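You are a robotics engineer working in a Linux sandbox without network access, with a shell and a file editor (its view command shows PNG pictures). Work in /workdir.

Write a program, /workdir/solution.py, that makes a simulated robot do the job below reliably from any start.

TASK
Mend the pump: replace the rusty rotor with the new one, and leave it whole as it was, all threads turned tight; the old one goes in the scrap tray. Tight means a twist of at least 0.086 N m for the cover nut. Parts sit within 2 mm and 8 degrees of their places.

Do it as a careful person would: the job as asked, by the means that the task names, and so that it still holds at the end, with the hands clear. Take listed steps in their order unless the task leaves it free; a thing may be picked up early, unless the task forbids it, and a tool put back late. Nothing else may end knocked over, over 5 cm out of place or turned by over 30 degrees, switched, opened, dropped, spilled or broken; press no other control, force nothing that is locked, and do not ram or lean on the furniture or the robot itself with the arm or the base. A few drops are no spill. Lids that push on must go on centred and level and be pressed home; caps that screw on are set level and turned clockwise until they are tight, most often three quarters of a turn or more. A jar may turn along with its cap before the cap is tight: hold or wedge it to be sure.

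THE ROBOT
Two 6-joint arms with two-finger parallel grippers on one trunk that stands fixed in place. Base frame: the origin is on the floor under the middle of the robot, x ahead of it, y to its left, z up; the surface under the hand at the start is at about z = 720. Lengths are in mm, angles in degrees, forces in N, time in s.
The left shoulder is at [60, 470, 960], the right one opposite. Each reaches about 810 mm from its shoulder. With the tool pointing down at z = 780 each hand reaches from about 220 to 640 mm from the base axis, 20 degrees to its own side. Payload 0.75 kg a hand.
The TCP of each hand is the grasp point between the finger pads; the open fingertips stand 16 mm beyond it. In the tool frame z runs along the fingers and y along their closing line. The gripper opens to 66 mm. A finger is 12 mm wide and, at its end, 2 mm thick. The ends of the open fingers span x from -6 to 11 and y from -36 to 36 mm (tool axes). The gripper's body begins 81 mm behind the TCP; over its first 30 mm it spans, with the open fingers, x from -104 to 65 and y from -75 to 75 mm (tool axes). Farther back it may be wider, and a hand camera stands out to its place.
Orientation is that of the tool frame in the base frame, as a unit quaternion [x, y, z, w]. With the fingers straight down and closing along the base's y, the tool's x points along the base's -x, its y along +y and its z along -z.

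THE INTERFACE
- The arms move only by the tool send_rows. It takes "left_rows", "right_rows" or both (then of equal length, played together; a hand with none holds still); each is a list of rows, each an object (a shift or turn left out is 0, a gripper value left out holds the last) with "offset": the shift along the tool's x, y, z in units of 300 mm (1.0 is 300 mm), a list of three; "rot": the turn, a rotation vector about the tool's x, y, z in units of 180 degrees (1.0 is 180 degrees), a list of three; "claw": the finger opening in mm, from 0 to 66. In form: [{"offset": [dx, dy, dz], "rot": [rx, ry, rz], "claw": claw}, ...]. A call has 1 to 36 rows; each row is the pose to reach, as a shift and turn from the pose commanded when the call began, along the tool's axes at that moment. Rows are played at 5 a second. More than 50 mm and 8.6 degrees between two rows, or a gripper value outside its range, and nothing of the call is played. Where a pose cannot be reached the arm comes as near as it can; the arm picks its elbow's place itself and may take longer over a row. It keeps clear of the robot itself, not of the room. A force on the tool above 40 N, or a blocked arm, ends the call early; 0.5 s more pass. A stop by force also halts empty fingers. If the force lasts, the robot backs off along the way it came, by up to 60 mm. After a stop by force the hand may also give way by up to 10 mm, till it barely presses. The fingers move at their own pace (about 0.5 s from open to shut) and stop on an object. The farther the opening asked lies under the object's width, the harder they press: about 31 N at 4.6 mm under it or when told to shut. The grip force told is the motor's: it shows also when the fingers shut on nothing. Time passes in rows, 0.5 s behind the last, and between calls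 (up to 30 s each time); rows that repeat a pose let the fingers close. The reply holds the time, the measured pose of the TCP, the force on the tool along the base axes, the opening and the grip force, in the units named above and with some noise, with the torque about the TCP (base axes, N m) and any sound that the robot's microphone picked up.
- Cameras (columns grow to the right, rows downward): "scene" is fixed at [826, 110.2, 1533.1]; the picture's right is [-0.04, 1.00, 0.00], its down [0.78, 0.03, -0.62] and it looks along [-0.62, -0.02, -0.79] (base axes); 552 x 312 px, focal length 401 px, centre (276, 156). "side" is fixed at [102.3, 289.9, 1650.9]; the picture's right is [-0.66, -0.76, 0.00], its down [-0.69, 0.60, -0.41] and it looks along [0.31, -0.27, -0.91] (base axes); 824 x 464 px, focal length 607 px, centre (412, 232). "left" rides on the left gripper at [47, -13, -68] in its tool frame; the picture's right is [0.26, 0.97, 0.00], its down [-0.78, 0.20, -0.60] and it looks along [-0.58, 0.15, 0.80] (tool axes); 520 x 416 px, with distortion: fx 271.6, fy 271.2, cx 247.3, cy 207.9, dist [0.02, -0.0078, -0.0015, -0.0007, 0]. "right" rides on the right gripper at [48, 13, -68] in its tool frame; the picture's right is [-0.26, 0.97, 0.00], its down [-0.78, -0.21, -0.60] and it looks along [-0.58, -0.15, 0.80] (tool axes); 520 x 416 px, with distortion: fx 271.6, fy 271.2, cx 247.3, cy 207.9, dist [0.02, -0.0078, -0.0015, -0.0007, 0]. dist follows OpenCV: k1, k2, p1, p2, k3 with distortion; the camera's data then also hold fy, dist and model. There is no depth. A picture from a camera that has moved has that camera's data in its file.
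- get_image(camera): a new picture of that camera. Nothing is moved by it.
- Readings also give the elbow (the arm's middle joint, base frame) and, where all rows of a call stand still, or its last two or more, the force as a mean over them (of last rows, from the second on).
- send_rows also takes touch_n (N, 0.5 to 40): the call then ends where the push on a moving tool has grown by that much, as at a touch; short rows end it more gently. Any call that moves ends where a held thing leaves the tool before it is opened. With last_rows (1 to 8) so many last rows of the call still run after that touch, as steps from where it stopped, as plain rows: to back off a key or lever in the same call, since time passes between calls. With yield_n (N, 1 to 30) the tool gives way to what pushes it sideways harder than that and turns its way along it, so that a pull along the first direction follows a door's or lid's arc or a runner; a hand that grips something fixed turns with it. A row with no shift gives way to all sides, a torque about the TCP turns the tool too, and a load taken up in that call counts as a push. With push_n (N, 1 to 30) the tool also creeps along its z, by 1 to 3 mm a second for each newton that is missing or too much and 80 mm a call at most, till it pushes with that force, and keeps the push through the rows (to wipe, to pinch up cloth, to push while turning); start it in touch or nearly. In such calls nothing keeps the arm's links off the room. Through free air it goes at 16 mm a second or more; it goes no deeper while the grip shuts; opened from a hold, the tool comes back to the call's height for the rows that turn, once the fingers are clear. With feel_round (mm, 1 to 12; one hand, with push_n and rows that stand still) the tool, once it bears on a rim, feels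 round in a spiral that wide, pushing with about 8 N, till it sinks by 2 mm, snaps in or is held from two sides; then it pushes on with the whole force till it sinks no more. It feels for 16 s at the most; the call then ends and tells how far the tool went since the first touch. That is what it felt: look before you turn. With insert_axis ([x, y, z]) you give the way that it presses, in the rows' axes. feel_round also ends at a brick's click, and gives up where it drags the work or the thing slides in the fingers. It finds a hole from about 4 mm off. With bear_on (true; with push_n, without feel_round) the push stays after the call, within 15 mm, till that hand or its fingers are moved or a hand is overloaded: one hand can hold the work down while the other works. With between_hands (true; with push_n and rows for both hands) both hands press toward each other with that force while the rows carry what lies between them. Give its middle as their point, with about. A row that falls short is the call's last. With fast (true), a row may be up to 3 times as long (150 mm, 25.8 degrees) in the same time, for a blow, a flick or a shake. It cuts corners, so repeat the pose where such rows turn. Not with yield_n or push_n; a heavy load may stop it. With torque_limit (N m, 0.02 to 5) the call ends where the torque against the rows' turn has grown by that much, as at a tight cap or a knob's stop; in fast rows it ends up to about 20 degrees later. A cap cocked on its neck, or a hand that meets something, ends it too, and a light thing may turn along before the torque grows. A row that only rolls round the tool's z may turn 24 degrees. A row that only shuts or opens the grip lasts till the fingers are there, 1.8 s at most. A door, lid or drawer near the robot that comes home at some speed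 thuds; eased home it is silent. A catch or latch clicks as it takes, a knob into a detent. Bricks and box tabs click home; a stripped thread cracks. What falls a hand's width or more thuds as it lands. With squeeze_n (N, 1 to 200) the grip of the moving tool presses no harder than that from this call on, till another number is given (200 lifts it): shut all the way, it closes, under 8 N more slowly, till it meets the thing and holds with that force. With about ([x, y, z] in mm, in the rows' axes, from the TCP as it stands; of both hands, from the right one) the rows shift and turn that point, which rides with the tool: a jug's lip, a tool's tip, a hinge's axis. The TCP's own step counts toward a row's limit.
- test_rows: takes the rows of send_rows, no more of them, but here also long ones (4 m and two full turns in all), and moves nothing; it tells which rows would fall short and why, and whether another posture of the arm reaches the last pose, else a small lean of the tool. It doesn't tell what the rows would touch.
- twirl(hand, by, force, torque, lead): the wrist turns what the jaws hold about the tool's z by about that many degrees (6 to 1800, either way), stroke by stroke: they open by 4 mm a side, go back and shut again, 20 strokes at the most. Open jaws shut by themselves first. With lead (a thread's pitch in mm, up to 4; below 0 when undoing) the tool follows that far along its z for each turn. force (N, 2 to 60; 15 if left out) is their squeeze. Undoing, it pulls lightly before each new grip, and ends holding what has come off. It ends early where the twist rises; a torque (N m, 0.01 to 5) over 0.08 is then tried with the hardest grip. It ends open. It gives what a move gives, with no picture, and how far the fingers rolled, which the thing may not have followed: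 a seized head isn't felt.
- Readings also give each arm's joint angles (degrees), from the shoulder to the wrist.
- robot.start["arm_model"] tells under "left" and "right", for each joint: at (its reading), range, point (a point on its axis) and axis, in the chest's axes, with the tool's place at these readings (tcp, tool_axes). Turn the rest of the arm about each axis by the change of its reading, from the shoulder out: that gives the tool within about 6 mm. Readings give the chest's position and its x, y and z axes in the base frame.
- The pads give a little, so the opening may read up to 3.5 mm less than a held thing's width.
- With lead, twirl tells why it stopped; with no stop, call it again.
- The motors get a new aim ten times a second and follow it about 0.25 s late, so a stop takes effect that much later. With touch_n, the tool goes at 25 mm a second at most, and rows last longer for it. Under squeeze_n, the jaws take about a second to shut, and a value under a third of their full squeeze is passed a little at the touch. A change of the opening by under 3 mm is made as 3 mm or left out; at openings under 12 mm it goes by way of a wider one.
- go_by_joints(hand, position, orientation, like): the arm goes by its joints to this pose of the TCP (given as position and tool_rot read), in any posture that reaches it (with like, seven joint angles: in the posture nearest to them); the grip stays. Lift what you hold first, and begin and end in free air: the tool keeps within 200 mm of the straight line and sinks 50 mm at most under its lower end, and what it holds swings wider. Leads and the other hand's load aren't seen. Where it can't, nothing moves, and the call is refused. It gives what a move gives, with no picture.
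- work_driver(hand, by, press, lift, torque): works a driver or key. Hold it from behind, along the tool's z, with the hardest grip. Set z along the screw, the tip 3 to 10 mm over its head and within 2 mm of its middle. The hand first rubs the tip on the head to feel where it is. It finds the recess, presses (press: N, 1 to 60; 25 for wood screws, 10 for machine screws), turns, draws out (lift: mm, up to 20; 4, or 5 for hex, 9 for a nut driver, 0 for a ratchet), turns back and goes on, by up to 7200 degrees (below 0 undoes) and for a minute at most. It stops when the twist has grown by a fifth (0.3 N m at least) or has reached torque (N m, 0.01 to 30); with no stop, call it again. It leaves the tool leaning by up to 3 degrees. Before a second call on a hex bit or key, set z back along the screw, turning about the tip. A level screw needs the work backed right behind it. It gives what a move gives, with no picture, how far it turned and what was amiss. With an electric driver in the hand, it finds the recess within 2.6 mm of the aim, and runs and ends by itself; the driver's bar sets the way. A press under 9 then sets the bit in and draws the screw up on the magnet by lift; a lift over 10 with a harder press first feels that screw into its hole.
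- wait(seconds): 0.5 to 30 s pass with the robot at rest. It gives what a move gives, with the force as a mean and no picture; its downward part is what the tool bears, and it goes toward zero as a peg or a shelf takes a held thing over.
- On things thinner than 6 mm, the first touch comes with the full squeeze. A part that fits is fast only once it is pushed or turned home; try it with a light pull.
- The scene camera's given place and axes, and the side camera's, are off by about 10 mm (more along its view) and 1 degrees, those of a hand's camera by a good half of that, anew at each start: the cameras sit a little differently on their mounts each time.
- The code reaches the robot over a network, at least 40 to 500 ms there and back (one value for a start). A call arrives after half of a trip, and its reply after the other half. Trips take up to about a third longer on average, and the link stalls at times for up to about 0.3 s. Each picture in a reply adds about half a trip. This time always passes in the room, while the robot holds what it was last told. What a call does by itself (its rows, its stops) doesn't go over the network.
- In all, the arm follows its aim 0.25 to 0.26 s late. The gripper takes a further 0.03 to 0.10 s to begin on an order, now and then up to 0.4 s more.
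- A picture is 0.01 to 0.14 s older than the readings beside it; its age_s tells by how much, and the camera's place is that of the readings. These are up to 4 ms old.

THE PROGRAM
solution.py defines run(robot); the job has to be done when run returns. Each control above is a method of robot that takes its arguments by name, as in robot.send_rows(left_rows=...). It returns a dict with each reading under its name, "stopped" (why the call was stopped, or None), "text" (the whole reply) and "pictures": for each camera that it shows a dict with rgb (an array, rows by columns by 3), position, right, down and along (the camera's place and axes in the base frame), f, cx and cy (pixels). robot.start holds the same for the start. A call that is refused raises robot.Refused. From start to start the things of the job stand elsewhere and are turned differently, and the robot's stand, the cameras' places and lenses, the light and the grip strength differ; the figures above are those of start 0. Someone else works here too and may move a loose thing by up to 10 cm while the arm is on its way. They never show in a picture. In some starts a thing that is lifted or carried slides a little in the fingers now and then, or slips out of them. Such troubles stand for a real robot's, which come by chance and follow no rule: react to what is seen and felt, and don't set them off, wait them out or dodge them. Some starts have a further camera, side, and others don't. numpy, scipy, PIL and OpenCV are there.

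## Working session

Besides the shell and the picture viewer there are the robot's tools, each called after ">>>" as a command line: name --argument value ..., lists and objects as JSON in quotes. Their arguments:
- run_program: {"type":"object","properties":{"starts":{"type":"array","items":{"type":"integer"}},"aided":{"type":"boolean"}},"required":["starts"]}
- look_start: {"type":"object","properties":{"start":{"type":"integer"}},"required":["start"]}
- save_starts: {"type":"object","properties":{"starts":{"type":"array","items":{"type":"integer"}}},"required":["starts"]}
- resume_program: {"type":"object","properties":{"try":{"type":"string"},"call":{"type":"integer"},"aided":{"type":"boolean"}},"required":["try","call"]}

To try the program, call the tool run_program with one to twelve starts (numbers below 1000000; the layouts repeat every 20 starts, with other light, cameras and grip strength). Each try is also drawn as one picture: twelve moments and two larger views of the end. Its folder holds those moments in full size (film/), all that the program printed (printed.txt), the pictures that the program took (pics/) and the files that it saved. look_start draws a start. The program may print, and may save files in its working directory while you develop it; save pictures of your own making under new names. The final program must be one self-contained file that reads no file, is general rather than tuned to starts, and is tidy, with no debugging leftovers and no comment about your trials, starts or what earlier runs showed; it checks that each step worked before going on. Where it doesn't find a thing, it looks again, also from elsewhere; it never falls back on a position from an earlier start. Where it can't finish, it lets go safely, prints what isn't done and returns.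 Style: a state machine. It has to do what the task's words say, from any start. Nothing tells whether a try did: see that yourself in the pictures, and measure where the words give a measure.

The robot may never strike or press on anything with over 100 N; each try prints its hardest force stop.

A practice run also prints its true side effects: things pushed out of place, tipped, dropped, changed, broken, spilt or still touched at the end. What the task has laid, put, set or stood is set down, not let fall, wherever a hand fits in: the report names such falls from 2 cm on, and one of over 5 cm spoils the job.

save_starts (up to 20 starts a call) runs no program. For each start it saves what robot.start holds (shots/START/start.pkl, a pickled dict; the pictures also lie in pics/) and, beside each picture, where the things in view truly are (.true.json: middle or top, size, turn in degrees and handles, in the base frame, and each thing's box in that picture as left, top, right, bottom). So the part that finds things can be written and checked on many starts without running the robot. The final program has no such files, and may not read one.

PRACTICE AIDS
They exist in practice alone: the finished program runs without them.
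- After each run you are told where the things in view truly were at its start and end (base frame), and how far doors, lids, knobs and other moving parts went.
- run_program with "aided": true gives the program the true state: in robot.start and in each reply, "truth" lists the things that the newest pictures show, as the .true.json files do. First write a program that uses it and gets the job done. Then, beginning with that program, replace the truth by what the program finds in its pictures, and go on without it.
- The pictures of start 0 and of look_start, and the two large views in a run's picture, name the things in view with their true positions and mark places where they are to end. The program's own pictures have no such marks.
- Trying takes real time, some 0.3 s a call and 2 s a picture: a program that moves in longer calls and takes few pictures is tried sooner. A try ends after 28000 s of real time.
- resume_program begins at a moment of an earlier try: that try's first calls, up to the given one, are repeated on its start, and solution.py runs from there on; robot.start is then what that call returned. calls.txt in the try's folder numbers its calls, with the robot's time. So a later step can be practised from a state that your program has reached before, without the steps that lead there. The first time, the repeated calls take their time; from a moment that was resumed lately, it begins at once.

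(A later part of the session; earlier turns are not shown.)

```bash
cd /workdir && cat src/c_arm.py
```

```text
# ---------------------------------------------------------------- an arm with its hand camera

UPPER_ARM = np.array([59.55, 0.0, 300.0])
FOREARM = 300.0
HAND = 199.7
JOINT_LOW = np.array([-170, -100, 22, -170, -100, -172])
JOINT_HIGH = np.array([170, 69, 175, 170, 124, 172])
BEARING = np.array([0, 1, 0.5, 0, 0, 0])


class Arm:
    """Moves one hand in the bench frame, though its joints are soft, sticky and misread.

    The calibration holds six joint offsets, a shift of the arm's foot, and the shift and turn of
    the camera on its mount. Every sight of the pump or the fingers refines it.
    """

    def __init__(self, robot, name, bench):
        self.robot, self.name = robot, name
        self.sign = -1 if name == "left" else 1
        start = robot.start
        self.shoulder = np.add(start["arm_model"][name]["point"][1], np.round(start["chest position"]))
        self.base = inverse(bench)
        self.calibration = np.zeros(15)
        self.doubt = spread([4, 0.7, 1, 3, 3, 4], [30, 30, 10], [8] * 3, [0.7] * 3)
        self._read(start)
        self.command = self._forward(self.joints)
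        self.command_known = False
        self.held, self.grip = None, None
        self.mount = inverse(self.command) @ View(start["pictures"][name]).camera

    # Kinematics and readings

    def _forward(self, joints):
        axes = turn_z(self.sign * joints[0]) @ turn_y(joints[1])
        place = self.shoulder + axes @ UPPER_ARM
        axes = axes @ turn_y(joints[2])
        place = place + axes[:, 2] * FOREARM
        axes = axes @ turn_z(self.sign * joints[3]) @ turn_y(joints[4]) @ turn_z(self.sign * joints[5])
        return pose(place + axes[:, 2] * HAND, axes)

    def _backward(self, tool):
        wrist = tool[:3, 3] - HAND * tool[:3, 2] - self.shoulder
        upper, crank = norm(UPPER_ARM), np.arctan2(UPPER_ARM[0], UPPER_ARM[2])
        bend = np.arccos(np.clip((wrist @ wrist - upper ** 2 - FOREARM ** 2) / (2 * upper * FOREARM), -1, 1))
        lean = (np.arctan2(norm(wrist[:2]), wrist[2])
                - np.arctan2(FOREARM * np.sin(bend), upper + FOREARM * np.cos(bend)))
        rest = (turn_z(heading(wrist)) @ turn_y(np.degrees(lean + bend))).T @ tool[:3, :3]
        return np.array([self.sign * heading(wrist), np.degrees(lean - crank), np.degrees(bend + crank),
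                         self.sign * heading(rest[:, 2]), tilt_of(rest),
                         self.sign * heading([-rest[2, 0], rest[2, 1]])])

    def _slopes(self, joints):
        here = self._forward(joints)
        return np.array([difference(self._forward(joints + step), here) for step in np.eye(6) * 1e-3]).T * 1e3

    def _read(self, reply):
        """Take in a reply; the tool's pose sharpens the coarsely rounded joint angles."""
        self.reply = {key: value for key, value in reply.items() if key != "pictures"}
        joints = np.delete(reply[self.name + "_joint angles"], 2)
        tool = pose(reply[self.name + "_position"], Rotation.from_quat(reply[self.name + "_tool_rot"]).as_matrix())
        slopes = self._slopes(joints)
        error = difference(tool, self._forward(joints))
        self.joints = joints + np.linalg.solve(slopes.T @ slopes + 4 * np.eye(6), slopes.T @ error)
        self.opening = reply[self.name + "_width"]

    def _tool(self, calibration):
        return pose(calibration[6:9]) @ self.base @ self._forward(self.joints + calibration[:6])

    def _lens(self, calibration):
        return nudged(self.mount, calibration[9:])

    @property
    def tool(self):
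        """Where the tool truly is."""
        return self._tool(self.calibration)

    def joints_for(self, goal):
        return wrap(self._backward(inverse(pose(self.calibration[6:9]) @ self.base) @ goal) - self.calibration[:6])

    def reaches(self, goal, spare=0.0):
        joints = self.joints_for(goal)
        return bool(np.all((joints > JOINT_LOW + spare) & (joints < JOINT_HIGH - spare * (np.arange(6) == 5))))

    def within_reach(self, goal):
        """The pose drawn toward the shoulder, and off the wrist's stop, as far as needed."""
        inward = unit((apply(self.base, self.shoulder) - goal[:3, 3]) * [1, 1, 0])
        for _ in range(100):
            if self.joints_for(goal)[2] < JOINT_LOW[2] + 8:
                goal = pose(5 * inward) @ goal
        excess = self.joints_for(goal)[5] - np.clip(self.joints_for(goal)[5], JOINT_LOW[5] + 1, JOINT_HIGH[5] - 1)
        return goal @ pose(rotation=turn_z(-self.sign * excess))

    def roll_left(self, way, tool=None):
        """How far the wrist can roll on, counter-clockwise for way 1 and clockwise for -1."""
        return JOINT_HIGH[5] + way * self.sign * (self.joints if tool is None else self.joints_for(tool))[5]

    def upright(self, place, yaw=0.0):
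        """The tool pointing down at a place, turned by yaw from the robot's forward direction."""
        return pose(place, turn_z(yaw + yaw_of(self.base)) @ DOWN)

    # Motion

    def _friction(self, joints):
        """How far each joint sags from its command, and half the band in which it sticks."""
        tool = self._forward(joints)
        sag = 1.07 + 0.004 * (norm((tool[:3, 3] - self.shoulder)[:2]) - 410)
        return np.array([0, sag, 0.35, 0, 0, 0]), np.array([0.09, sag - 0.27, 0.4, 0.12, 0.12, 0.12])

    def _play(self, changes, opening=None, **options):
        """Shift and turn the command in its own axes, row by row; tells whether all rows ran."""
        rows = [{"offset": (row[:3] / 300).tolist(), "rot": (row[3:] / 180).tolist()} for row in changes]
        if opening is not None:
            rows[0]["claw"] = float(opening)
        self._read(self.robot.send_rows(**{self.name + "_rows": rows}, **options))
        self.command = self.command @ nudged(pose(), changes[-1])
        if self.reply["stopped"] or "out of reach" in self.reply["text"]:
            self.command, self.command_known = self._forward(self.joints), False
            return False
        return True

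    def _send(self, path, **options):
        """Command the poses of these joint angles in turn."""
        back = inverse(self.command)
        return self._play([difference(back @ self._forward(joints), pose()) for joints in path], **options)

    def _aim(self, joints, course):
        """The command under which the arm, moving on this course, has these joint angles."""
        sag, band = self._friction(joints)
        return joints - sag + band * np.clip(course / 0.15, -1, 1)

    def roll(self, angle, pace=20.0, **options):
        """Turn the wrist alone, counter-clockwise as seen from behind the hand."""
        angles = np.r_[np.linspace(0, angle, int(abs(angle) / pace) + 2)[1:], angle]
        return self._play(np.outer(angles, [0, 0, 0, 0, 0, -1]), **options)

    def anchor(self):
        """In free air, replace a command that a stop has left unknown by a known one."""
        if not self.command_known:
            joints = self._aim(self.joints, 0)
            self.command = self._forward(joints)
            self._read(self.robot.go_by_joints(
                hand=self.name, position=self.command[:3, 3].tolist(), like=np.insert(joints, 2, 0).tolist(),
                orientation=Rotation.from_matrix(self.command[:3, :3]).as_quat().tolist()))
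            self.command_known = not self.reply["stopped"]

    def move(self, goal, pace=20.0, opening=None):
        """Go straight to a pose, to within a few millimetres, by pace mm a row."""
        if not self.reaches(goal):
            raise Trouble(f"the {self.name} hand can't reach that far")
        twist = self.sign * (self.joints[5] - self.joints_for(goal)[5])
        going = abs(twist) < 100 or self.roll(twist - 40 * np.sign(twist))
        start = self.tool
        change = difference(goal, start)
        count = int(max(norm(change[:3]) / pace, norm(change[3:]) / 6)) + 1
        path = np.array([self.joints_for(nudged(start, change * share)) for share in np.linspace(0, 1, count + 1)])
        aims = [self._aim(joints, course * count) for joints, course in zip(path[1:], np.diff(path, axis=0))]
        for first in range(0, count, 35):
            piece = aims[first:first + 35]
            going = going and self._send(piece + piece[-1:], opening=opening)
        if not going:
            raise Trouble(f"the {self.name} hand was stopped on its way")

    def correct(self, goal, press=0.0):
        """One feedback step toward a near pose, stepping over each joint's sticking band.

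        With press, shoulder and elbow don't steer but bear down by that many degrees more.
        """
        weights = np.array([3, 3, 0 if press else 3, 1.5, 1.5, 4])
        slopes = self._slopes(self.joints) * weights[:, None] * (BEARING * press == 0)
        error = difference(self._forward(self.joints_for(goal)), self._forward(self.joints))
        step = np.linalg.solve(slopes.T @ slopes + 2 * np.eye(6), slopes.T @ (error * weights))
        sag, band = self._friction(self.joints)
        command = self._backward(self.command)
        slack = np.maximum(band - np.sign(step) * (command + sag - self.joints), 0)
        command += slack * np.clip(step / [0.04, 0.15, 0.15, 0.15, 0.1, 0.2], -1, 1) ** 3 + press * BEARING
        shares = np.r_[np.linspace(0, 1, int(abs(error[2]) / 2) + 2)[1:], 1]
        if not self._send(command + 0.85 * np.outer(shares, step)):
            raise Trouble(f"the {self.name} hand was stopped")

    def settle(self, goal, across=0.5, height=1.5, tries=10):
        """Correct until the tool rests at the goal; tells whether it does."""
        for attempt in range(tries):
            error, leeway = difference(goal, self.tool), 1 + max(attempt - 3, 0) / 6
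            if max(norm(error[:2]) / across, abs(error[2]) / height, norm(error[3:]) / 1.2) < leeway:
                return True
            self.correct(goal)
        return False

    def lift(self, height, step=7.0):
        """Creep straight up."""
        start = self.tool
        for _ in range(int(2 * height / step) + 4):
            risen = self.tool[2, 3] - start[2, 3]
            if risen > height:
                return
            self.correct(raised(start, risen + step))
        raise Trouble(f"the {self.name} hand is held back")

    def lower(self, goal, step=3.0, across=0.7):
        """Creep straight down to the goal; tells whether something bore the hand before that."""
        stuck = 0
        for _ in range(50):
            error = difference(goal, self.tool)
            if error[2] > -0.7 or stuck >= 3:
                break
            drop = min(step if norm(error[:2]) < across else 1.5, -error[2])
            self.correct(raised(goal, -error[2] - drop), 0.25 * bool(stuck))
            sunk = goal[2, 3] - self.tool[2, 3] - error[2]
            stuck = stuck + 1 if sunk < 0.4 and (stuck or self.pressing() > 0) else 0
        return stuck >= 3

    def wiggle(self, radius, twist):
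        """Circle once with the fingertips, twisting to and fro, under the push that the hand has."""
        command, phases = self._backward(self.command), np.arange(12) * np.pi / 6
        slopes = np.linalg.pinv(self._slopes(self.joints) * (BEARING == 0))
        changes = np.zeros((14, 6))
        changes[:12, :2], changes[:12, 5] = circle(radius, corners=12), twist * np.sin(2 * phases)
        self._send(command + changes @ slopes.T)

    def pressing(self):
        """By how many degrees the shoulder's command bears down beyond its sticking band."""
        return self._backward(self.command)[1] - self._aim(self.joints, 1)[1]

    def relax(self, push=0.0):
        """Centre each joint in its sticking band; a push of 1 or -1 just about sinks or lifts the hand."""
        self._send([self._aim(self.joints, 0) + push * self._friction(self.joints)[1] * (BEARING > 0)])

    def jaws(self, opening):
        self._play(np.zeros((3, 6)), opening)

    # Sight

    def _place_camera(self, view):
        view.tool, view.lens = self.tool, self._lens(self.calibration)
        view.camera = view.tool @ view.lens

    def look(self):
        view = View(self.robot.get_image(camera=self.name)["pictures"][self.name])
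        self._place_camera(view)
        for corners in finger_bulk(self.opening):
            view.blank(corners, 2, view.lens)
        return view

    def sight_fingers(self):
        """Find the camera's place on the hand from the fingers at three openings."""
        shots = []
        for opening in (20, 42, 66):
            self.jaws(opening)
            view = View(self.robot.get_image(camera=self.name)["pictures"][self.name])
            shots.append((view, fingers(self.opening, colour="dark"), self._lens))
        shifts = grid(np.arange(-18, 19, 1.5), np.arange(-18, 19, 1.5), np.arange(-28, 29, 4)) @ self.mount[:3, :3].T
        contrast = 0
        for view, solids, _ in shots:
            dark = cv2.GaussianBlur((view.maps["value"] < 90).astype(np.float32), (0, 0), 2)
            for _, points, outward, _ in visible_edges(view, solids, self.mount):
                for side in (-1, 1):
                    probes = (points + 2 * side * outward)[::4] - shifts[:, None]
                    contrast = contrast - side * view.sample(dark, view.project(probes, self.mount)).sum(1)
        guess = np.r_[self.calibration[:9], shifts[np.argmax(contrast)], 0, 0, 0]
        fit = Fit(shots, self.calibration, self.doubt, (10, 6, 3, 2), guess)
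        if fit.score > 0.6:
            self.calibration, self.doubt = fit.values, fit.covariance
        return fit.score > 0.6

    def sight_pump(self, view, solids, search=0):
        """Refine the calibration on the pump, sought up to search mm from where it should be."""
        shots = [(view, solids, lambda values: self._tool(values) @ self._lens(values))]
        doubt = self.doubt + spread([0, 0.02, 0.03, 0.08, 0.08, 0.1], [0.25] * 3, [0] * 6)
        guess, reaches = self.calibration.copy(), (8, 4, 2, 2)
        if search:
            steps = np.arange(-search, search + 1, 2.5)
            shifts = grid(steps, steps, [0])
            guess[6:9] -= shifts[pump_likeness(view, shifted_poses(shifts)).argmax()]
            reaches = (16, 12, 8, 8, 5, 3, 2, 2)
        fit = Fit(shots, self.calibration, doubt, reaches, guess)
        if fit.score < 0.5 or fit.hits < 50:
            return False
        self.calibration, self.doubt = fit.values, fit.covariance
        self._place_camera(view)
        return True
```

```bash
cd /workdir && cat src/d_plan.py src/e_job.py
```

```text
# ---------------------------------------------------------------- the parts and the room on the bench

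TRAY_HALF = np.array([70.0, 60.0])
TRAY_RIM = 30.0
TRAY_FLOOR = 4.0
TRAY = [Solid(rectangle(*TRAY_HALF), 0, TRAY_FLOOR),
        *(Solid(rectangle(*np.where(side, 3, TRAY_HALF), side * (TRAY_HALF - 3)), 0, TRAY_RIM)
          for side in np.round(circle(1, corners=4)))]
CELL = 3.0
TABLE = grid(np.arange(-300, 330, CELL), np.arange(-420, 420, CELL), [0]).reshape(-1, int(840 / CELL), 3)


class Part:
    """A loose part: its shape, its seat in the pump, where it is, and how it is gripped.

    The fingertips go down to grip_height on it, with its axis pad mm from the tool's, and read width.
    """

    def __init__(self, name, solids, seat, period, grip_height, pad, width, yaws, tilts):
        self.name, self.solids, self.seat, self.period, self.width = name, solids, seat, period, width
        self.pose, self.seated = seat, True
        self.corners = np.vstack([solid.corners for solid in solids])
        self.depth = self.corners[:, 2].max() - grip_height
        self.grasps = [pose([0, 0, grip_height + 5 * abs(np.sin(np.radians(tilt)))], turn_z(yaw) @ turn_y(tilt) @ DOWN)
                       @ pose([-pad, 0, -FINGER_END]) for tilt in tilts for yaw in yaws]


def make_parts():
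    """The two nuts, the cover, the rusty rotor and the new one."""
    round_grip = {"pad": 2.3, "yaws": range(0, 360, 15)}
    nuts = [Part("nut", NUT, pose([*stud, COVER_TOP]), 60, 3.2, 0.8, 12.2, range(0, 360, 60), [0]) for stud in STUDS]
    cover = Part("cover", COVER, pose([0, 0, BODY_TOP]), 180, 11, width=27.3, tilts=[0, -10, 10, -20, 20], **round_grip)
    old, new = (Part(name, solids, pose([0, 0, ROTOR_FOOT]), 90, 36, width=13.2,
                     tilts=[0, -10, 10, -20, 20, -30, 30], **round_grip)
                for name, solids in (("rusty rotor", rotor("red", "outline")), ("new rotor", rotor("any", "all"))))
    new.pose, new.seated = None, False
    return nuts, cover, old, new


def cells(points):
    """The indices of the table's cells under points."""
    index = np.round((points[..., :2] - TABLE[0, 0, :2]) / CELL).astype(int)
    return tuple(np.moveaxis(np.clip(index, 0, np.array(TABLE.shape[:2]) - 1), -1, 0))


def footprint(corners, margin=0.0):
    outline = cv2.convexHull(np.array(cells(corners)[::-1], np.int32).T)
    mask = cv2.fillConvexPoly(np.zeros(TABLE.shape[:2], np.uint8), outline, 1)
    return cv2.polylines(mask, [outline], True, 1, 2 * int(margin / CELL) + 1) > 0


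def depth_within(mask):
    return cv2.distanceTransform(mask.astype(np.uint8), cv2.DIST_L2, 5) * CELL


def height_map(bare, solids):
    """How high things stand on each cell; what is neither bare nor known is taken for a steep heap."""
    heights = np.zeros(bare.shape)
    for solid in solids:
        heights = np.maximum(heights, footprint(solid.corners) * solid.corners[:, 2].max())
    unknown = ~bare & (heights == 0)
    return np.where(unknown, np.minimum(22 + 1.2 * depth_within(unknown), 240), heights)


def hand_points(opening):
    """Points on the fingers and on the underside of the gripper's body, in the tool frame."""
    rings = [finger.corners for length in (8, 16, 28, 40, 55) for finger in fingers(opening, length)]
    body = grid(np.linspace(-104, 65, 7), np.linspace(-75, 75, 6), [-81])
    camera = grid([35, 75], [-40, 0, 40], [-55])
    return np.vstack(rings + finger_bulk(opening)[2:] + [body, camera])


def clearance(heights, points):
    return (points[:, 2] - heights[cells(points)]).min()


def strain(arm, tool, heights, hand):
    """How ill a pose suits an arm: by lean, stretch and nearness to things; infinite if it can't be."""
    if not (arm.reaches(tool, 6) and arm.reaches(raised(tool, 70), 3)):
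        return np.inf
    points = apply(tool, hand)
    if clearance(heights, points) < 1:
        return np.inf
    crowded = np.mean([clearance(heights, points + [*shift, 0]) < 1 for shift in circle(8, corners=6)])
    joints = arm.joints_for(tool)
    return (3 * crowded + tilt_of(tool[:3, :3] @ DOWN) / 10 + max(52 - joints[2], 0) ** 2 / 100
            + max(25 - joints[4], 0) / 5 + abs(joints[5]) / 400)


def best_transfer(arms, part, goals, heights):
    """The easiest way to bring a part to one of the goals, each a pose with a cost.

    Gives its cost, the arm, the grasp and the goal; the cost is infinite if there is no way.
    """
    hand = hand_points(part.width + 14)
    picks = [(strain(arm, part.pose @ grasp, heights, hand), arm, grasp) for arm in arms for grasp in part.grasps]
    best, goals = (np.inf, None, None, None), sorted(goals, key=lambda goal: goal[1])
    for pick_cost, arm, grasp in sorted(picks, key=lambda pick: pick[0]):
        lean = tilt_of(grasp[:3, :3] @ DOWN) / 10
        for goal, goal_cost in goals:
            if pick_cost + goal_cost + lean + 0.3 >= best[0]:
                break
            cost = pick_cost + goal_cost + strain(arm, goal @ grasp, heights, hand)
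            if cost < best[0]:
                best = (cost, arm, grasp, goal)
    return best


def free_spots(part, heights, level=0.0, near=(0, 0)):
    """Poses in which a part has room on the surface at this level, each with a cost."""
    room = depth_within(heights == level)
    places, rim = TABLE[::3, ::3].reshape(-1, 3) + level * UP, hull(part.corners[:, :2])
    spots = []
    for yaw in range(0, 360, 45):
        points = np.c_[np.r_[rim, rim[::4] / 2], np.zeros(len(rim) + len(rim[::4]))] @ turn_z(yaw).T
        gaps = room[cells(places[:, None] + points)].min(1)
        costs = np.where(gaps > 10, 40 / np.clip(gaps, 10, 45) + np.linalg.norm(places[:, :2] - near, axis=1) / 100, np.inf)
        for _ in range(12):
            best = costs.argmin()
            if np.isfinite(costs[best]):
                spots.append((pose(places[best], turn_z(yaw)), costs[best]))
            costs[np.linalg.norm(places - places[best], axis=1) < (20 if level else 45)] = np.inf
    return spots


# ---------------------------------------------------------------- the job

PITCH = 1.25
TIGHT_READING = 0.16


class Job:
    """The state machine, with the skills that its states use."""

    def __init__(self, robot):
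        self.robot = robot
        self.state = "survey"
        self.nuts, self.cover, self.old, self.new = make_parts()
        self.parts = [*self.nuts, self.cover, self.old, self.new]
        self.arms, self.working = [], []
        self.bare, self.tray = None, None

    # What is where

    def scenery(self, without=None):
        """All known solids; the pump's housing and seated cover keep their edges as landmarks."""
        solids = HOUSING + ([] if self.tray is None else [solid.at(self.tray) for solid in TRAY])
        for arm in self.arms:
            if arm.held:
                arm.held.pose = arm.tool @ arm.grip
        for part in self.parts:
            if part is not without and part.pose is not None:
                landmark = part.solids[0] if part is self.cover and part.seated else None
                solids += [solid.at(part.pose, solid is not landmark) for solid in part.solids]
        return solids

    def heights(self, without=None, more=()):
        return height_map(self.bare, self.scenery(without) + list(more))

    def look(self, arm, search=0):
        """Take a picture with a hand, and set the arm right by the pump if it shows."""
        view = arm.look()
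        view.shows_pump = arm.sight_pump(view, self.scenery(), search)
        return view

    def sight(self, part, views, doubt, reaches=(6, 4, 2, 2), axes=np.eye(3)):
        """Fit a part's pose anew; tells whether it is about where it was thought to be."""
        others = [solid.at(inverse(part.pose), True) for solid in self.scenery(part)]
        fit = fit_pose(views, part.solids + others, part.pose, doubt, reaches, axes)
        if fit.score > 0.4 and fit.hits > 25:
            part.pose = fit.pose
            return True
        return False

    def sight_held(self, arm):
        """See how the held part sits in the fingers by now."""
        part = arm.held
        self.check_grip(arm)
        view = self.look(arm)
        part.pose = arm.tool @ arm.grip
        if self.sight(part, [view], [0.7, 0.3, 1.5, 0.5, 3, 1.5], axes=arm.tool[:3, :3]):
            arm.grip = inverse(arm.tool) @ part.pose

    def check_grip(self, arm):
        if arm.opening < arm.held.width - 4:
            raise Trouble(f"the {arm.held.name} slipped out of the fingers")

    # Moving about

    def park(self, arm):
        self.travel(arm, arm.upright(apply(arm.base, [300, -arm.sign * 400, 1010])), 66, alone=False)
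        self.working.remove(arm)

    def travel(self, arm, goal, opening=None, alone=True):
        """Go to a pose in free air over whatever is in the way, with the other arm parked."""
        for other in [other for other in self.working if alone and other is not arm]:
            self.park(other)
        self.working += [arm] * (arm not in self.working)
        start = arm.tool
        marks = [goal]
        if self.bare is not None:
            heights, points = self.heights(arm.held), hand_points(max(arm.opening, opening or 0))
            if arm.held:
                points = np.r_[points, apply(arm.grip, arm.held.corners[::3])]
            change = difference(goal, start)
            if abs(arm.joints_for(goal)[5] - arm.joints[5]) > 20:
                points = np.vstack([points @ turn_z(angle) for angle in range(0, 360, 20)])
            heights = cv2.dilate(heights, np.ones((5, 5)))
            way = [nudged(start, change * share) for share in np.linspace(0, 1, int(norm(change[:3]) / 8) + 2)]
            lacking = np.array([12 - clearance(heights, apply(mark, points)) for mark in way])
            if lacking.max() > 4:
                level = max(mark[2, 3] + lack for mark, lack in zip(way, lacking) if lack > 0)
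                marks = [arm.within_reach(raised(end, level - end[2, 3])) for end in (start, goal)
                         if level > end[2, 3] + 2] + marks
        for mark in marks:
            if norm(difference(mark, arm.tool)[:2]) > 20:
                arm.anchor()
            arm.move(mark, 12 if arm.held else 20, opening if mark is goal else None)
            if arm.held:
                self.check_grip(arm)

    # Picking and placing

    def plan(self, part, goals):
        cost, arm, grasp, goal = best_transfer(self.arms, part, goals, self.heights(part))
        if np.isinf(cost):
            raise Trouble(f"no hand can move the {part.name} from where it is")
        return arm, grasp, goal

    def reach_for(self, arm, part, grasp, doubt):
        """Bring the open fingers down round a part, looking at it on the way."""
        above = part.depth + 8
        self.travel(arm, raised(part.pose @ grasp, above + 20), part.width + 14)
        for height, reaches in ((above, (12, 8, 5, 3, 2, 2)), (0, (6, 4, 2, 2))):
            if not self.sight(part, [self.look(arm)], doubt, reaches) and not part.seated:
                raise Trouble(f"the {part.name} is no longer where it was")
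            arm.move(raised(part.pose @ grasp, height), 3)
        self.sight(part, [self.look(arm)], doubt)

    def grip(self, arm, part, grasp):
        arm.settle(part.pose @ grasp, 0.7, 0.9 if part in self.nuts else 1.5)
        arm.relax()
        arm.jaws(0)
        if abs(arm.opening - part.width) > 3.5:
            raise Trouble(f"the fingers missed the {part.name}")
        arm.held, arm.grip = part, inverse(arm.tool) @ part.pose

    def take(self, arm, part, grasp):
        """Pick a part up, drawing it straight out if it sits in the pump."""
        self.reach_for(arm, part, grasp, [0.3, 0.3, 0.1, 0.1, 0.1, 0.5] if part.seated else [4, 4, 0.7, 0.5, 0.5, 8])
        self.grip(arm, part, grasp)
        if part.seated:
            part.seated = False
            arm.lift(42 if part is self.cover else 27)
        else:
            arm.move(raised(arm.tool, 20), 3)
        self.sight_held(arm)

    def let_go(self, arm):
        """Open the fingers and rise clear of the part."""
        part, arm.held = arm.held, None
        arm.relax()
        part.pose = arm.tool @ arm.grip
        arm.jaws(part.width + 14)
        arm.move(raised(arm.tool, part.depth + 15), 4)

    def set_down(self, arm, goal):
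        """Stand the held part on the table or in the tray."""
        part = arm.held
        self.travel(arm, raised(goal, 20) @ inverse(arm.grip))
        self.sight_held(arm)
        tool = goal @ inverse(arm.grip)
        arm.move(raised(tool, 3), 3)
        if not arm.lower(raised(tool, -10), across=3) or arm.tool[2, 3] > tool[2, 3] + 5:
            raise Trouble(f"the {part.name} doesn't come to stand at the right height")
        self.check_grip(arm)
        self.let_go(arm)
        part.pose = pose([*part.pose[:2, 3], goal[2, 3]], turn_z(yaw_of(part.pose)))
        if not self.sight(part, [self.look(arm)], [2, 2, 0.7, 0.5, 0.5, 4]):
            raise Trouble(f"the {part.name} didn't stay as it was set down")

    def insert(self, arm, goal, entry, play, twist):
        """Lower the held part to a pose in the pump; it first meets it entry mm higher up."""
        self.travel(arm, raised(goal, entry + 18) @ inverse(arm.grip))
        self.sight_held(arm)
        arm.move(raised(goal, entry + 6) @ inverse(arm.grip), 2)
        self.sight_held(arm)
        tool = goal @ inverse(arm.grip)
        arm.settle(raised(tool, entry + 2.5), 0.5, 2)
        for radius in (1.0, 1.6, 2.2, 1.6, 2.8, None):
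            arm.lower(raised(tool, -4))
            self.check_grip(arm)
            if arm.tool[2, 3] < tool[2, 3] + play:
                return
            if radius:
                arm.wiggle(radius, twist * radius)
        raise Trouble(f"the {arm.held.name} doesn't go into its place")

    # Nuts

    def sight_nut(self, arm, nut, doubt):
        """See how high a nut sits on its stud and how it is turned."""
        nut.pose = pose([*nut.seat[:2, 3], max(nut.pose[2, 3], COVER_TOP)], turn_z(yaw_of(nut.pose)))
        return self.sight(nut, [self.look(arm)], [0.2, 0.2, 0.5, 0.1, 0.1, doubt])

    def wound_up(self, arm, nut, way):
        """The grasp of a nut from which the wrist can turn it farthest: way 1 undoes, -1 tightens."""
        return max((grasp for grasp in nut.grasps if arm.reaches(nut.pose @ grasp, 2)),
                   key=lambda grasp: arm.roll_left(way, nut.pose @ grasp))

    def regrip(self, arm, nut, way):
        """Let go of a nut, wind the wrist back, and take it by its flats again."""
        arm.held, nut.pose = None, arm.tool @ arm.grip
        arm.relax()
        arm.jaws(nut.width + 12)
        grasp = self.wound_up(arm, nut, way)
        arm.roll(way * (arm.roll_left(way) - arm.roll_left(way, nut.pose @ grasp)))
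        self.sight_nut(arm, nut, 1.5)
        self.grip(arm, nut, grasp)

    def unscrew(self, nut):
        """Turn a nut off its stud under a light pull; gives the arm that holds it."""
        arm = self.plan(nut, [(nut.pose, 0)])[0]
        self.travel(arm, raised(nut.pose @ self.wound_up(arm, nut, 1), 28), nut.width + 20)
        view = self.look(arm)
        nut.pose = max((fit_pose([view], NUT, nut.pose @ pose(rotation=turn_z(yaw)), [0.3, 0.3, 0.5, 0.1, 0.1, 5], (3, 2, 2))
                        for yaw in range(-30, 30, 10)), key=lambda fit: fit.score).pose
        grasp = self.wound_up(arm, nut, 1)
        arm.move(raised(nut.pose @ grasp, 14), 4, nut.width + 12)
        self.sight_nut(arm, nut, 3)
        arm.move(nut.pose @ grasp, 2)
        self.sight_nut(arm, nut, 3)
        self.grip(arm, nut, grasp)
        for _ in range(14):
            start = arm.tool[2, 3]
            if nut.pose[2, 3] > COVER_TOP + 4:
                arm.relax(-1.6)
            arm.roll(min(arm.roll_left(1), 300))
            self.check_grip(arm)
            if arm.tool[2, 3] > start + PITCH + 2.2:
                nut.seated = False
                arm.lift(6)
                self.sight_held(arm)
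                return arm
            self.regrip(arm, nut, 1)
        raise Trouble("a nut doesn't come off")

    def screw_down(self, arm, nut):
        """Run the held nut down its stud until the twist reads tight."""
        for _ in range(14):
            arm.relax(1.1 if (arm.tool @ arm.grip)[2, 3] > COVER_TOP + 5 else 0.3)
            while arm.roll_left(-1) > 30:
                pace = 5 if (arm.tool @ arm.grip)[2, 3] < COVER_TOP + 2.5 else 15
                if not arm.roll(-min(arm.roll_left(-1) - 25, 34 * pace), pace, torque_limit=0.08):
                    self.check_grip(arm)
                    arm.relax()
                    if self.tighten(arm):
                        return
            self.regrip(arm, nut, -1)
        raise Trouble("a nut doesn't get tight")

    def tighten(self, arm):
        """Turn on in small steps; tells whether the twist got to be well over the tight one."""
        twists = [0.0]
        for _ in range(7):
            arm.roll(-3, 3)
            twists.append(arm.reply[arm.name + "_torque"][2])
            if np.mean(twists[-2:]) > TIGHT_READING:
                return True
        return False

    # The states; each gives the next one

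    def survey(self):
        start = self.robot.start
        bench = find_pump([View(picture) for picture in start["pictures"].values()], 720)
        self.arms = [Arm(self.robot, name, bench) for name in ("right", "left")]
        self.working, views = list(self.arms), []
        for arm in self.arms:
            side = -arm.sign
            self.travel(arm, arm.within_reach(arm.upright([-15, side * 55, 165])))
            if not arm.sight_fingers():
                raise Trouble(f"the {arm.name} camera doesn't show the fingers")
            if not self.look(arm, 60).shows_pump:
                raise Trouble("the pump isn't where it seemed to be")
            for x, y, z, yaw in ((-10, 50, 150, 80), (-15, 50, 135, 0), (-50, 90, 200, 40), (40, 70, 230, 0),
                                 (-120, 110, 230, 0), (-20, 220, 230, 0)):
                arm.move(arm.within_reach(arm.upright([x, side * y, z], -side * yaw)))
                views.append(self.look(arm, 10))
        self.map_table(views)
        return "take_nuts_off"

    def take_nuts_off(self):
        for nut in self.nuts[::-1]:
            if nut.seated:
                kept = self.plan(self.cover, free_spots(self.cover, self.heights(self.cover)))[2]
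                arm = self.unscrew(nut)
                heights = self.heights(nut, [COVER[0].at(kept)])
                self.set_down(arm, self.best_goal(arm, free_spots(nut, heights, near=nut.seat[:2, 3])))
                return "take_nuts_off"
        return "take_cover_off"

    def best_goal(self, arm, goals):
        heights, hand = self.heights(arm.held), hand_points(arm.held.width + 14)
        costs = [cost + strain(arm, goal @ inverse(arm.grip), heights, hand) for goal, cost in goals]
        if not np.isfinite(costs).any():
            raise Trouble(f"there is no room for the {arm.held.name}")
        return goals[np.argmin(costs)][0]

    def take_cover_off(self):
        arm, grasp, goal = self.plan(self.cover, free_spots(self.cover, self.heights(self.cover)))
        self.take(arm, self.cover, grasp)
        self.set_down(arm, goal)
        return "scrap_old_rotor"

    def scrap_old_rotor(self):
        self.locate_tray()
        arm, grasp, goal = self.plan(self.old, free_spots(self.old, self.heights(self.old), TRAY_FLOOR, self.tray[:2, 3]))
        self.take(arm, self.old, grasp)
        self.set_down(arm, goal)
        return "fit_new_rotor"

    def fit_new_rotor(self):
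        self.locate(self.new)
        arm, grasp, goal = self.plan(self.new, [(self.new.seat @ pose(rotation=turn_z(yaw)), 0) for yaw in range(0, 360, 90)])
        self.travel(arm, raised(goal @ grasp, 40), 66)
        view = self.look(arm)
        ring = max((fit_pose([view], RING, pose([0, ECCENTRICITY, BODY_TOP], turn_z(yaw)), [0.4, 0.4, 0.3, 0.3, 0.3, 6])
                    for yaw in range(-36, 36, 9)), key=lambda fit: fit.score)
        goal = goal @ pose(rotation=turn_z(1.25 * wrap(yaw_of(ring.pose), 72)))
        self.take(arm, self.new, grasp)
        self.insert(arm, goal, 14, 2.5, 2.5)
        self.let_go(arm)
        self.new.pose, self.new.seated = goal, True
        self.look(arm)
        return "put_cover_on"

    def put_cover_on(self):
        cover = self.cover
        self.locate(cover)
        arm, grasp, goal = self.plan(cover, [(cover.seat, 0)])
        self.travel(arm, raised(goal @ grasp, 45), 66)
        self.look(arm)
        self.take(arm, cover, grasp)
        self.insert(arm, goal, 38, 2.5, 1.0)
        self.let_go(arm)
        cover.pose = goal
        self.sight(cover, [self.look(arm)], [0.5, 0.5, 0.3, 0.2, 0.2, 0.6])
        cover.seated = True
        return "put_nuts_on"

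    def put_nuts_on(self):
        for nut in self.nuts[::-1]:
            if not nut.seated:
                self.locate(nut)
                starts = [raised(nut.seat, 7.5) @ pose(rotation=turn_z(yaw)) for yaw in range(0, 360, 10)]
                arm, grasp, _ = self.plan(nut, [(start, 0) for start in starts[::6]])
                self.take(arm, nut, grasp)
                goal = max((start for start in starts if arm.reaches(start @ grasp, 6)),
                           key=lambda start: arm.roll_left(-1, start @ grasp))
                self.insert(arm, goal, 4.5, 2.2, 0)
                nut.seated = True
                self.screw_down(arm, nut)
                self.let_go(arm)
                self.sight_nut(arm, nut, 3)
                return "put_nuts_on"
        return "finish"

    def finish(self):
        for arm in list(self.working):
            self.park(arm)
        return None

    def step(self):
        self.state = getattr(self, self.state)()

    def run(self):
        while self.state:
            self.step()


def run(robot):
    Job(robot).run()
```

```bash
cd /workdir && cat aid.py dev.py build.py lg.sh show.py
```

```text
def _T(t, dz, dyaw=90): return pose(np.array(t['centre']) - _D.origin - [0, 0, dz], turn_z(t['yaw'] + dyaw))
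def _map(self, views):
    self.bare = (TABLE[..., 0] < 165) & (TABLE[..., 0] + _D.origin[0] > 215) & (TABLE[..., 1] < 280) & (TABLE[..., 1] > -320)
    self.bare &= np.linalg.norm(TABLE[..., :2] - _T(_D.known['rotor rest'], 0)[:2, 3], axis=2) > 26
    self.tray = _T(_D.known['scrap tray'], 15); self.new.pose = _T(_D.known['rotor'], 31)
    for c in ('scene', 'side'):
        if c in self.robot.start['pictures']: View(self.robot.get_image(camera=c)['pictures'][c])
def _locate(self, part):
    if part is self.new and 'rotor' in _D.known: part.pose = _T(_D.known['rotor'], 31)
def _tray(self):
    if 'scrap tray' in _D.known: self.tray = _T(_D.known['scrap tray'], 15)
Job.map_table = _map; Job.locate = _locate; Job.locate_tray = _tray

# ================= development wrapper =================
import pickle as _pk, base64 as _b64, time as _time, traceback as _tb, re as _re
np.set_printoptions(precision=2, suppress=True, linewidth=220)
class _D: n = 0; f = None; views = []; t = 0; truth = None; depth = 0; fits = []; known = {}
def log(*a):
    print(f"[{_D.n} {_D.t:.0f}s]" + " " * _D.depth, *[fmt(x) for x in a], file=_D.f, flush=True)
def fmt(x):
    if isinstance(x, np.ndarray) and x.shape == (4, 4):
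        z = x[:3, 2] * (1 if x[2, 2] > 0 else -1)
        return f"<{x[0,3]:.1f} {x[1,3]:.1f} {x[2,3]:.1f} yaw {yaw_of(x) if x[2,2]>0 else wrap(yaw_of(x)+180):.0f} lean {np.degrees(np.arcsin(z[0])):.1f} {np.degrees(np.arcsin(z[1])):.1f}{'' if x[2,2]>0 else ' v'}>"
    if isinstance(x, (float, np.floating)): return f"{x:.2f}"
    if isinstance(x, (list, tuple)): return "[" + " ".join(fmt(y) for y in x[:6]) + "]" if not (x and isinstance(x[0], Solid)) else "solids"
    if isinstance(x, View): return f"view{getattr(x,'n','')}"
    if hasattr(x, "name"): return x.name
    if isinstance(x, Fit): return f"Fit({x.hits} {x.score:.2f})"
    return str(x) if isinstance(x, (str, np.ndarray, int, bool, np.bool_, dict, type(None))) else type(x).__name__
class _Proxy:
    def __init__(s, robot): s.r = robot; s.start = robot.start; s.Refused = robot.Refused
    def __getattr__(s, name):
        f = getattr(s.r, name)
        def call(**k):
            try: r = f(**k)
            except s.Refused as e: log("REFUSED", name, str(e)); raise
            _D.n += 1; _D.t = r.get("t", _D.t)
            if name == "get_image":
                r["pictures"][k["camera"]]["n"] = _D.n
                if r.get("truth"):
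                    _D.truth = r["truth"]; o = _D.origin; _D.known.update({t['name']: t for t in r['truth']})
                    line = "; ".join(f"{t['name']} {np.array(t['centre'])-o} y{t['yaw']} t{t['tilt']}" for t in r["truth"] if t["name"] in ("rotor", "rusty rotor", "pump cover", "cover nut") or "ring" in t["name"] or "outer" in t["name"])
                    new = [p for p in line.split("; ") if p not in getattr(_D, "last", "")]
                    if new: log("   TRUTH", "; ".join(new))
                    _D.last = line
            else:
                h = k.get("hand") or ("left" if "left_rows" in k else "right")
                ex = [l for l in r["text"].split("\n") if not l.startswith(("t:", "left_", "right_", "chest", "left joints", "right joints", "stops so far"))]
                if h + "_position" in r: log("   .", name, h, {a: b for a, b in k.items() if not a.endswith("rows") and a not in ("hand", "position", "orientation", "like")} or "", str(r[h + "_position"]), "F", str(r[h + "_contact_force"]), "T", str(r[h + "_torque"]), "w", r[h + "_width"], r[h + "_grasp_force"])
                if ex: log("   SAYS", " | ".join(ex))
            return r
        return call
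def _trace(owner, name, extra=None):
    f = getattr(owner, name) if owner else globals()[name]
    def g(*a, **k):
        _D.depth += 1
        try: r = f(*a, **k)
        except Trouble as e: _D.depth -= 1; log(name, *a, "TROUBLE", str(e)); raise
        _D.depth -= 1
        log(name, *a, *[f"{p}={fmt(q)}" for p, q in k.items()], "->", r if not isinstance(r, str) or len(r) < 60 else "", *(extra(*a) if extra else [])); return r
    g.__name__ = name
    if owner: setattr(owner, name, g)
    else: globals()[name] = g
_vi = View.__init__
def _view_init(s, picture):
    _vi(s, picture); s.n = picture.get("n", 0); s.rec = dict(n=s.n, pic={k: v for k, v in picture.items() if k != "rgb"}, png=cv2.imencode(".png", picture["rgb"])[1], d=s.__dict__); _D.views.append(s.rec)
    for old in _D.views[:-12]: _pack(old)
def _pack(rec):
    if "d" in rec:
        d = rec.pop("d"); rec.update({k: d[k] for k in ("camera", "tool", "lens", "opening") if k in d}); rec["free"] = np.packbits(d["maps"]["free"] > 0.5)
View.__init__ = _view_init
_fi = Fit.__init__
def _fit_init(s, shots, prior, cov, reaches, guess=None):
    _fi(s, shots, prior, cov, reaches, guess)
    if len(prior) > 6: log("   fit", [v for v, _, _ in shots], s.hits, s.score, "" if len(prior) < 15 or len(shots) > 1 else difference(shots[0][2](s.values) @ pose([0, 0, 95]), shots[0][2](prior) @ pose([0, 0, 95])))
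    for view, camera_of, X, px, nn in s.matches: view.rec.setdefault("fits", []).append((view.project(X, camera_of(s.values)).astype(np.float32), px.astype(np.float32), s.score))
Fit.__init__ = _fit_init
for _n in ("move", "correct", "settle", "lower", "relax", "roll", "lift", "wiggle"):
    if hasattr(Arm, _n): _trace(Arm, _n, lambda s, *a: ["at", s.tool, "press", s.pressing()])
_fp = fit_pose
def fit_pose(views, solids, place, *a, **k):
    f = _fp(views, solids, place, *a, **k); log("   posefit", views, f.hits, f.score, f.pose, f.values); return f
for _n in [n for n in list(globals()) if n.startswith(("find_", "best_"))]: _trace(None, _n)
for _n, _f in list(vars(Job).items()):
    if callable(_f) and not _n.startswith("_") and _n not in ("run", "step") + tuple(("scenery", "heights", "look", "check_grip", "wound_up")): _trace(Job, _n)
class _Pk(_pk.Pickler):
    def persistent_id(s, o):
        if isinstance(o, _Proxy): return ("robot",)
        if isinstance(o, type) and o.__name__ in globals() and globals()[o.__name__] is o and o is not Rotation: return ("class", o.__name__)
        if isinstance(o, View): return ("view", {k: v for k, v in o.__dict__.items() if k not in ("maps", "rec")}, o.rec["pic"], o.rec["png"], np.packbits(o.maps["free"] > 0.5))
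class _Up(_pk.Unpickler):
    def persistent_load(s, i):
        if i[0] == "robot": return _D.robot
        if i[0] == "class": return globals()[i[1]]
        v = View(dict(i[2], rgb=cv2.imdecode(i[3], 1))); v.__dict__.update(i[1]); v.maps["free"] = np.unpackbits(i[4]).reshape(v.maps["free"].shape).astype(np.float32); return v
def checkpoint(job, label):
    log("=== STATE", label)
    with open(f"state_{_D.n}.pkl", "wb") as f: _Pk(f).dump((job, _D.origin))
if hasattr(Job, "step"):
    _step = Job.step
    def _step2(s): checkpoint(s, fmt(s.state)); return _step(s)
    Job.step = _step2
def run(robot):
    import io
    _D.f = open("log.txt", "w"); _D.robot = proxy = _Proxy(robot); t0 = _time.time(); c0 = _time.process_time()
    _D.origin = next((np.array(t["centre"]) - [0, 0, 66] for t in robot.start.get("truth") or [] if t["name"] == "pump cover"), np.zeros(3))
    _D.known.update({t['name']: t for t in robot.start.get('truth') or []})
    try:
        if _RESUME:
            _D.n = _RESUME[0]; job, _D.origin = _Up(io.BytesIO(_b64.b64decode(_RESUME[1]))).load()
        else: job = Job(proxy)
        if "experiment" in globals(): experiment(job, proxy)
        else: job.run()
    except Exception: log("CRASH", _tb.format_exc()); print(_tb.format_exc()[-150:])
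    finally:
        log("END real", _time.time() - t0, "cpu", _time.process_time() - c0)
        for rec in _D.views: _pack(rec)
        _pk.dump(_D.views, open("views.pkl", "wb"))
import sys,glob,base64,argparse
a=argparse.ArgumentParser(); a.add_argument('--final',action='store_true'); a.add_argument('--resume',nargs=2); a.add_argument('--exp'); a=a.parse_args()
s=''.join(open(f).read() for f in sorted(glob.glob('src/*.py')))
open('sol.py','w').write(s)
if not a.final:
    s+='\n_RESUME='+(repr((int(a.resume[1]),base64.b64encode(open(f'runs/{a.resume[0]}/state_{a.resume[1]}.pkl','rb').read()))) if a.resume else 'None')+'\n'+open('dev.py').read()
    if a.exp: s+=open(a.exp).read()
open('solution.py','w').write(s); exec(compile(s,'solution.py','exec'),{'__name__':'x'})
#!/bin/bash
# lg.sh RUN [from] [to] [extra grep -v pattern]: compact log
awk -v a=${2:-0} -v b=${3:-99999} '{n=substr($1,2)+0} /^\[/{p=(n>=a&&n<=b)} p' runs/$1/log.txt | grep -v -E "${4:-XXXX}" | sed -E -e 's/ lean -?0.0 -?0.0//g' -e 's/  +/ /g' -e 's/\[ /[/g' -e 's/send_rows //' -e 's/-> (None|True) //' -e 's/ Job//' | cut -c1-${W:-200}
"""show.py RUN n1 n2 ... [-s scale] [-c cols] [-r crop] [-n nofits] : views by call number, with fit overlays"""
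import pickle,cv2,numpy as np,sys
from mont import mont
def recs(run): return {r['n']:r for r in pickle.load(open(f'runs/{run}/views.pkl','rb'))}
def load(r):
    from sol import View
    v=View(dict(r['pic'],rgb=cv2.imdecode(r['png'],1))); v.n=r['n']; v.rgb=cv2.imdecode(r['png'],1)
    for k in('camera','tool','lens','opening'):
        if k in r: setattr(v,k,r[k])
    v.maps['free']=np.unpackbits(r['free']).reshape(v.maps['free'].shape).astype(np.float32); return v
def dots(im,uv,k,col,off=(0,0)):
    for u in np.clip(uv,-2000,2000): cv2.circle(im,tuple(np.round(((u-off+.5)*k-.5)*16).astype(int)),14,col,-1,cv2.LINE_AA,4)
def img(r,k=1,crop=None,fits=True):
    im=cv2.imdecode(r['png'],1)[:,:,::-1]; crop=crop or [0,0,im.shape[1],im.shape[0]]
    im=cv2.resize(im[crop[1]:crop[3],crop[0]:crop[2]],None,fx=k,fy=k,interpolation=cv2.INTER_CUBIC if k>=1 else cv2.INTER_AREA)
    if fits:
        for uv,px,sc in r.get('fits',[]):
            g=np.linalg.norm(uv-px,axis=1)<1.2; dots(im,uv[g],k,(0,255,0),crop[:2]); dots(im,uv[~g],k,(0,0,255),crop[:2])
    cv2.putText(im,str(r['n']),(3,14),0,0.5,(0,255,255),1); return im
if __name__=='__main__':
    import argparse
    a=argparse.ArgumentParser(); a.add_argument('run'); a.add_argument('ns',nargs='*'); a.add_argument('-c',type=int,default=3); a.add_argument('-s',type=float,default=1); a.add_argument('-r'); a.add_argument('-n',action='store_true'); a=a.parse_args()
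    R=recs(a.run); ns=[]
    for n in a.ns: ns+=[m for m in R if int(n.split(':')[0])<=m<=int(n.split(':')[-1])]
    if not ns: print(list(R))
    else: mont([img(R[n],a.s,[int(x) for x in a.r.split(',')] if a.r else None,not a.n) for n in ns],cols=min(a.c,len(ns)))
```

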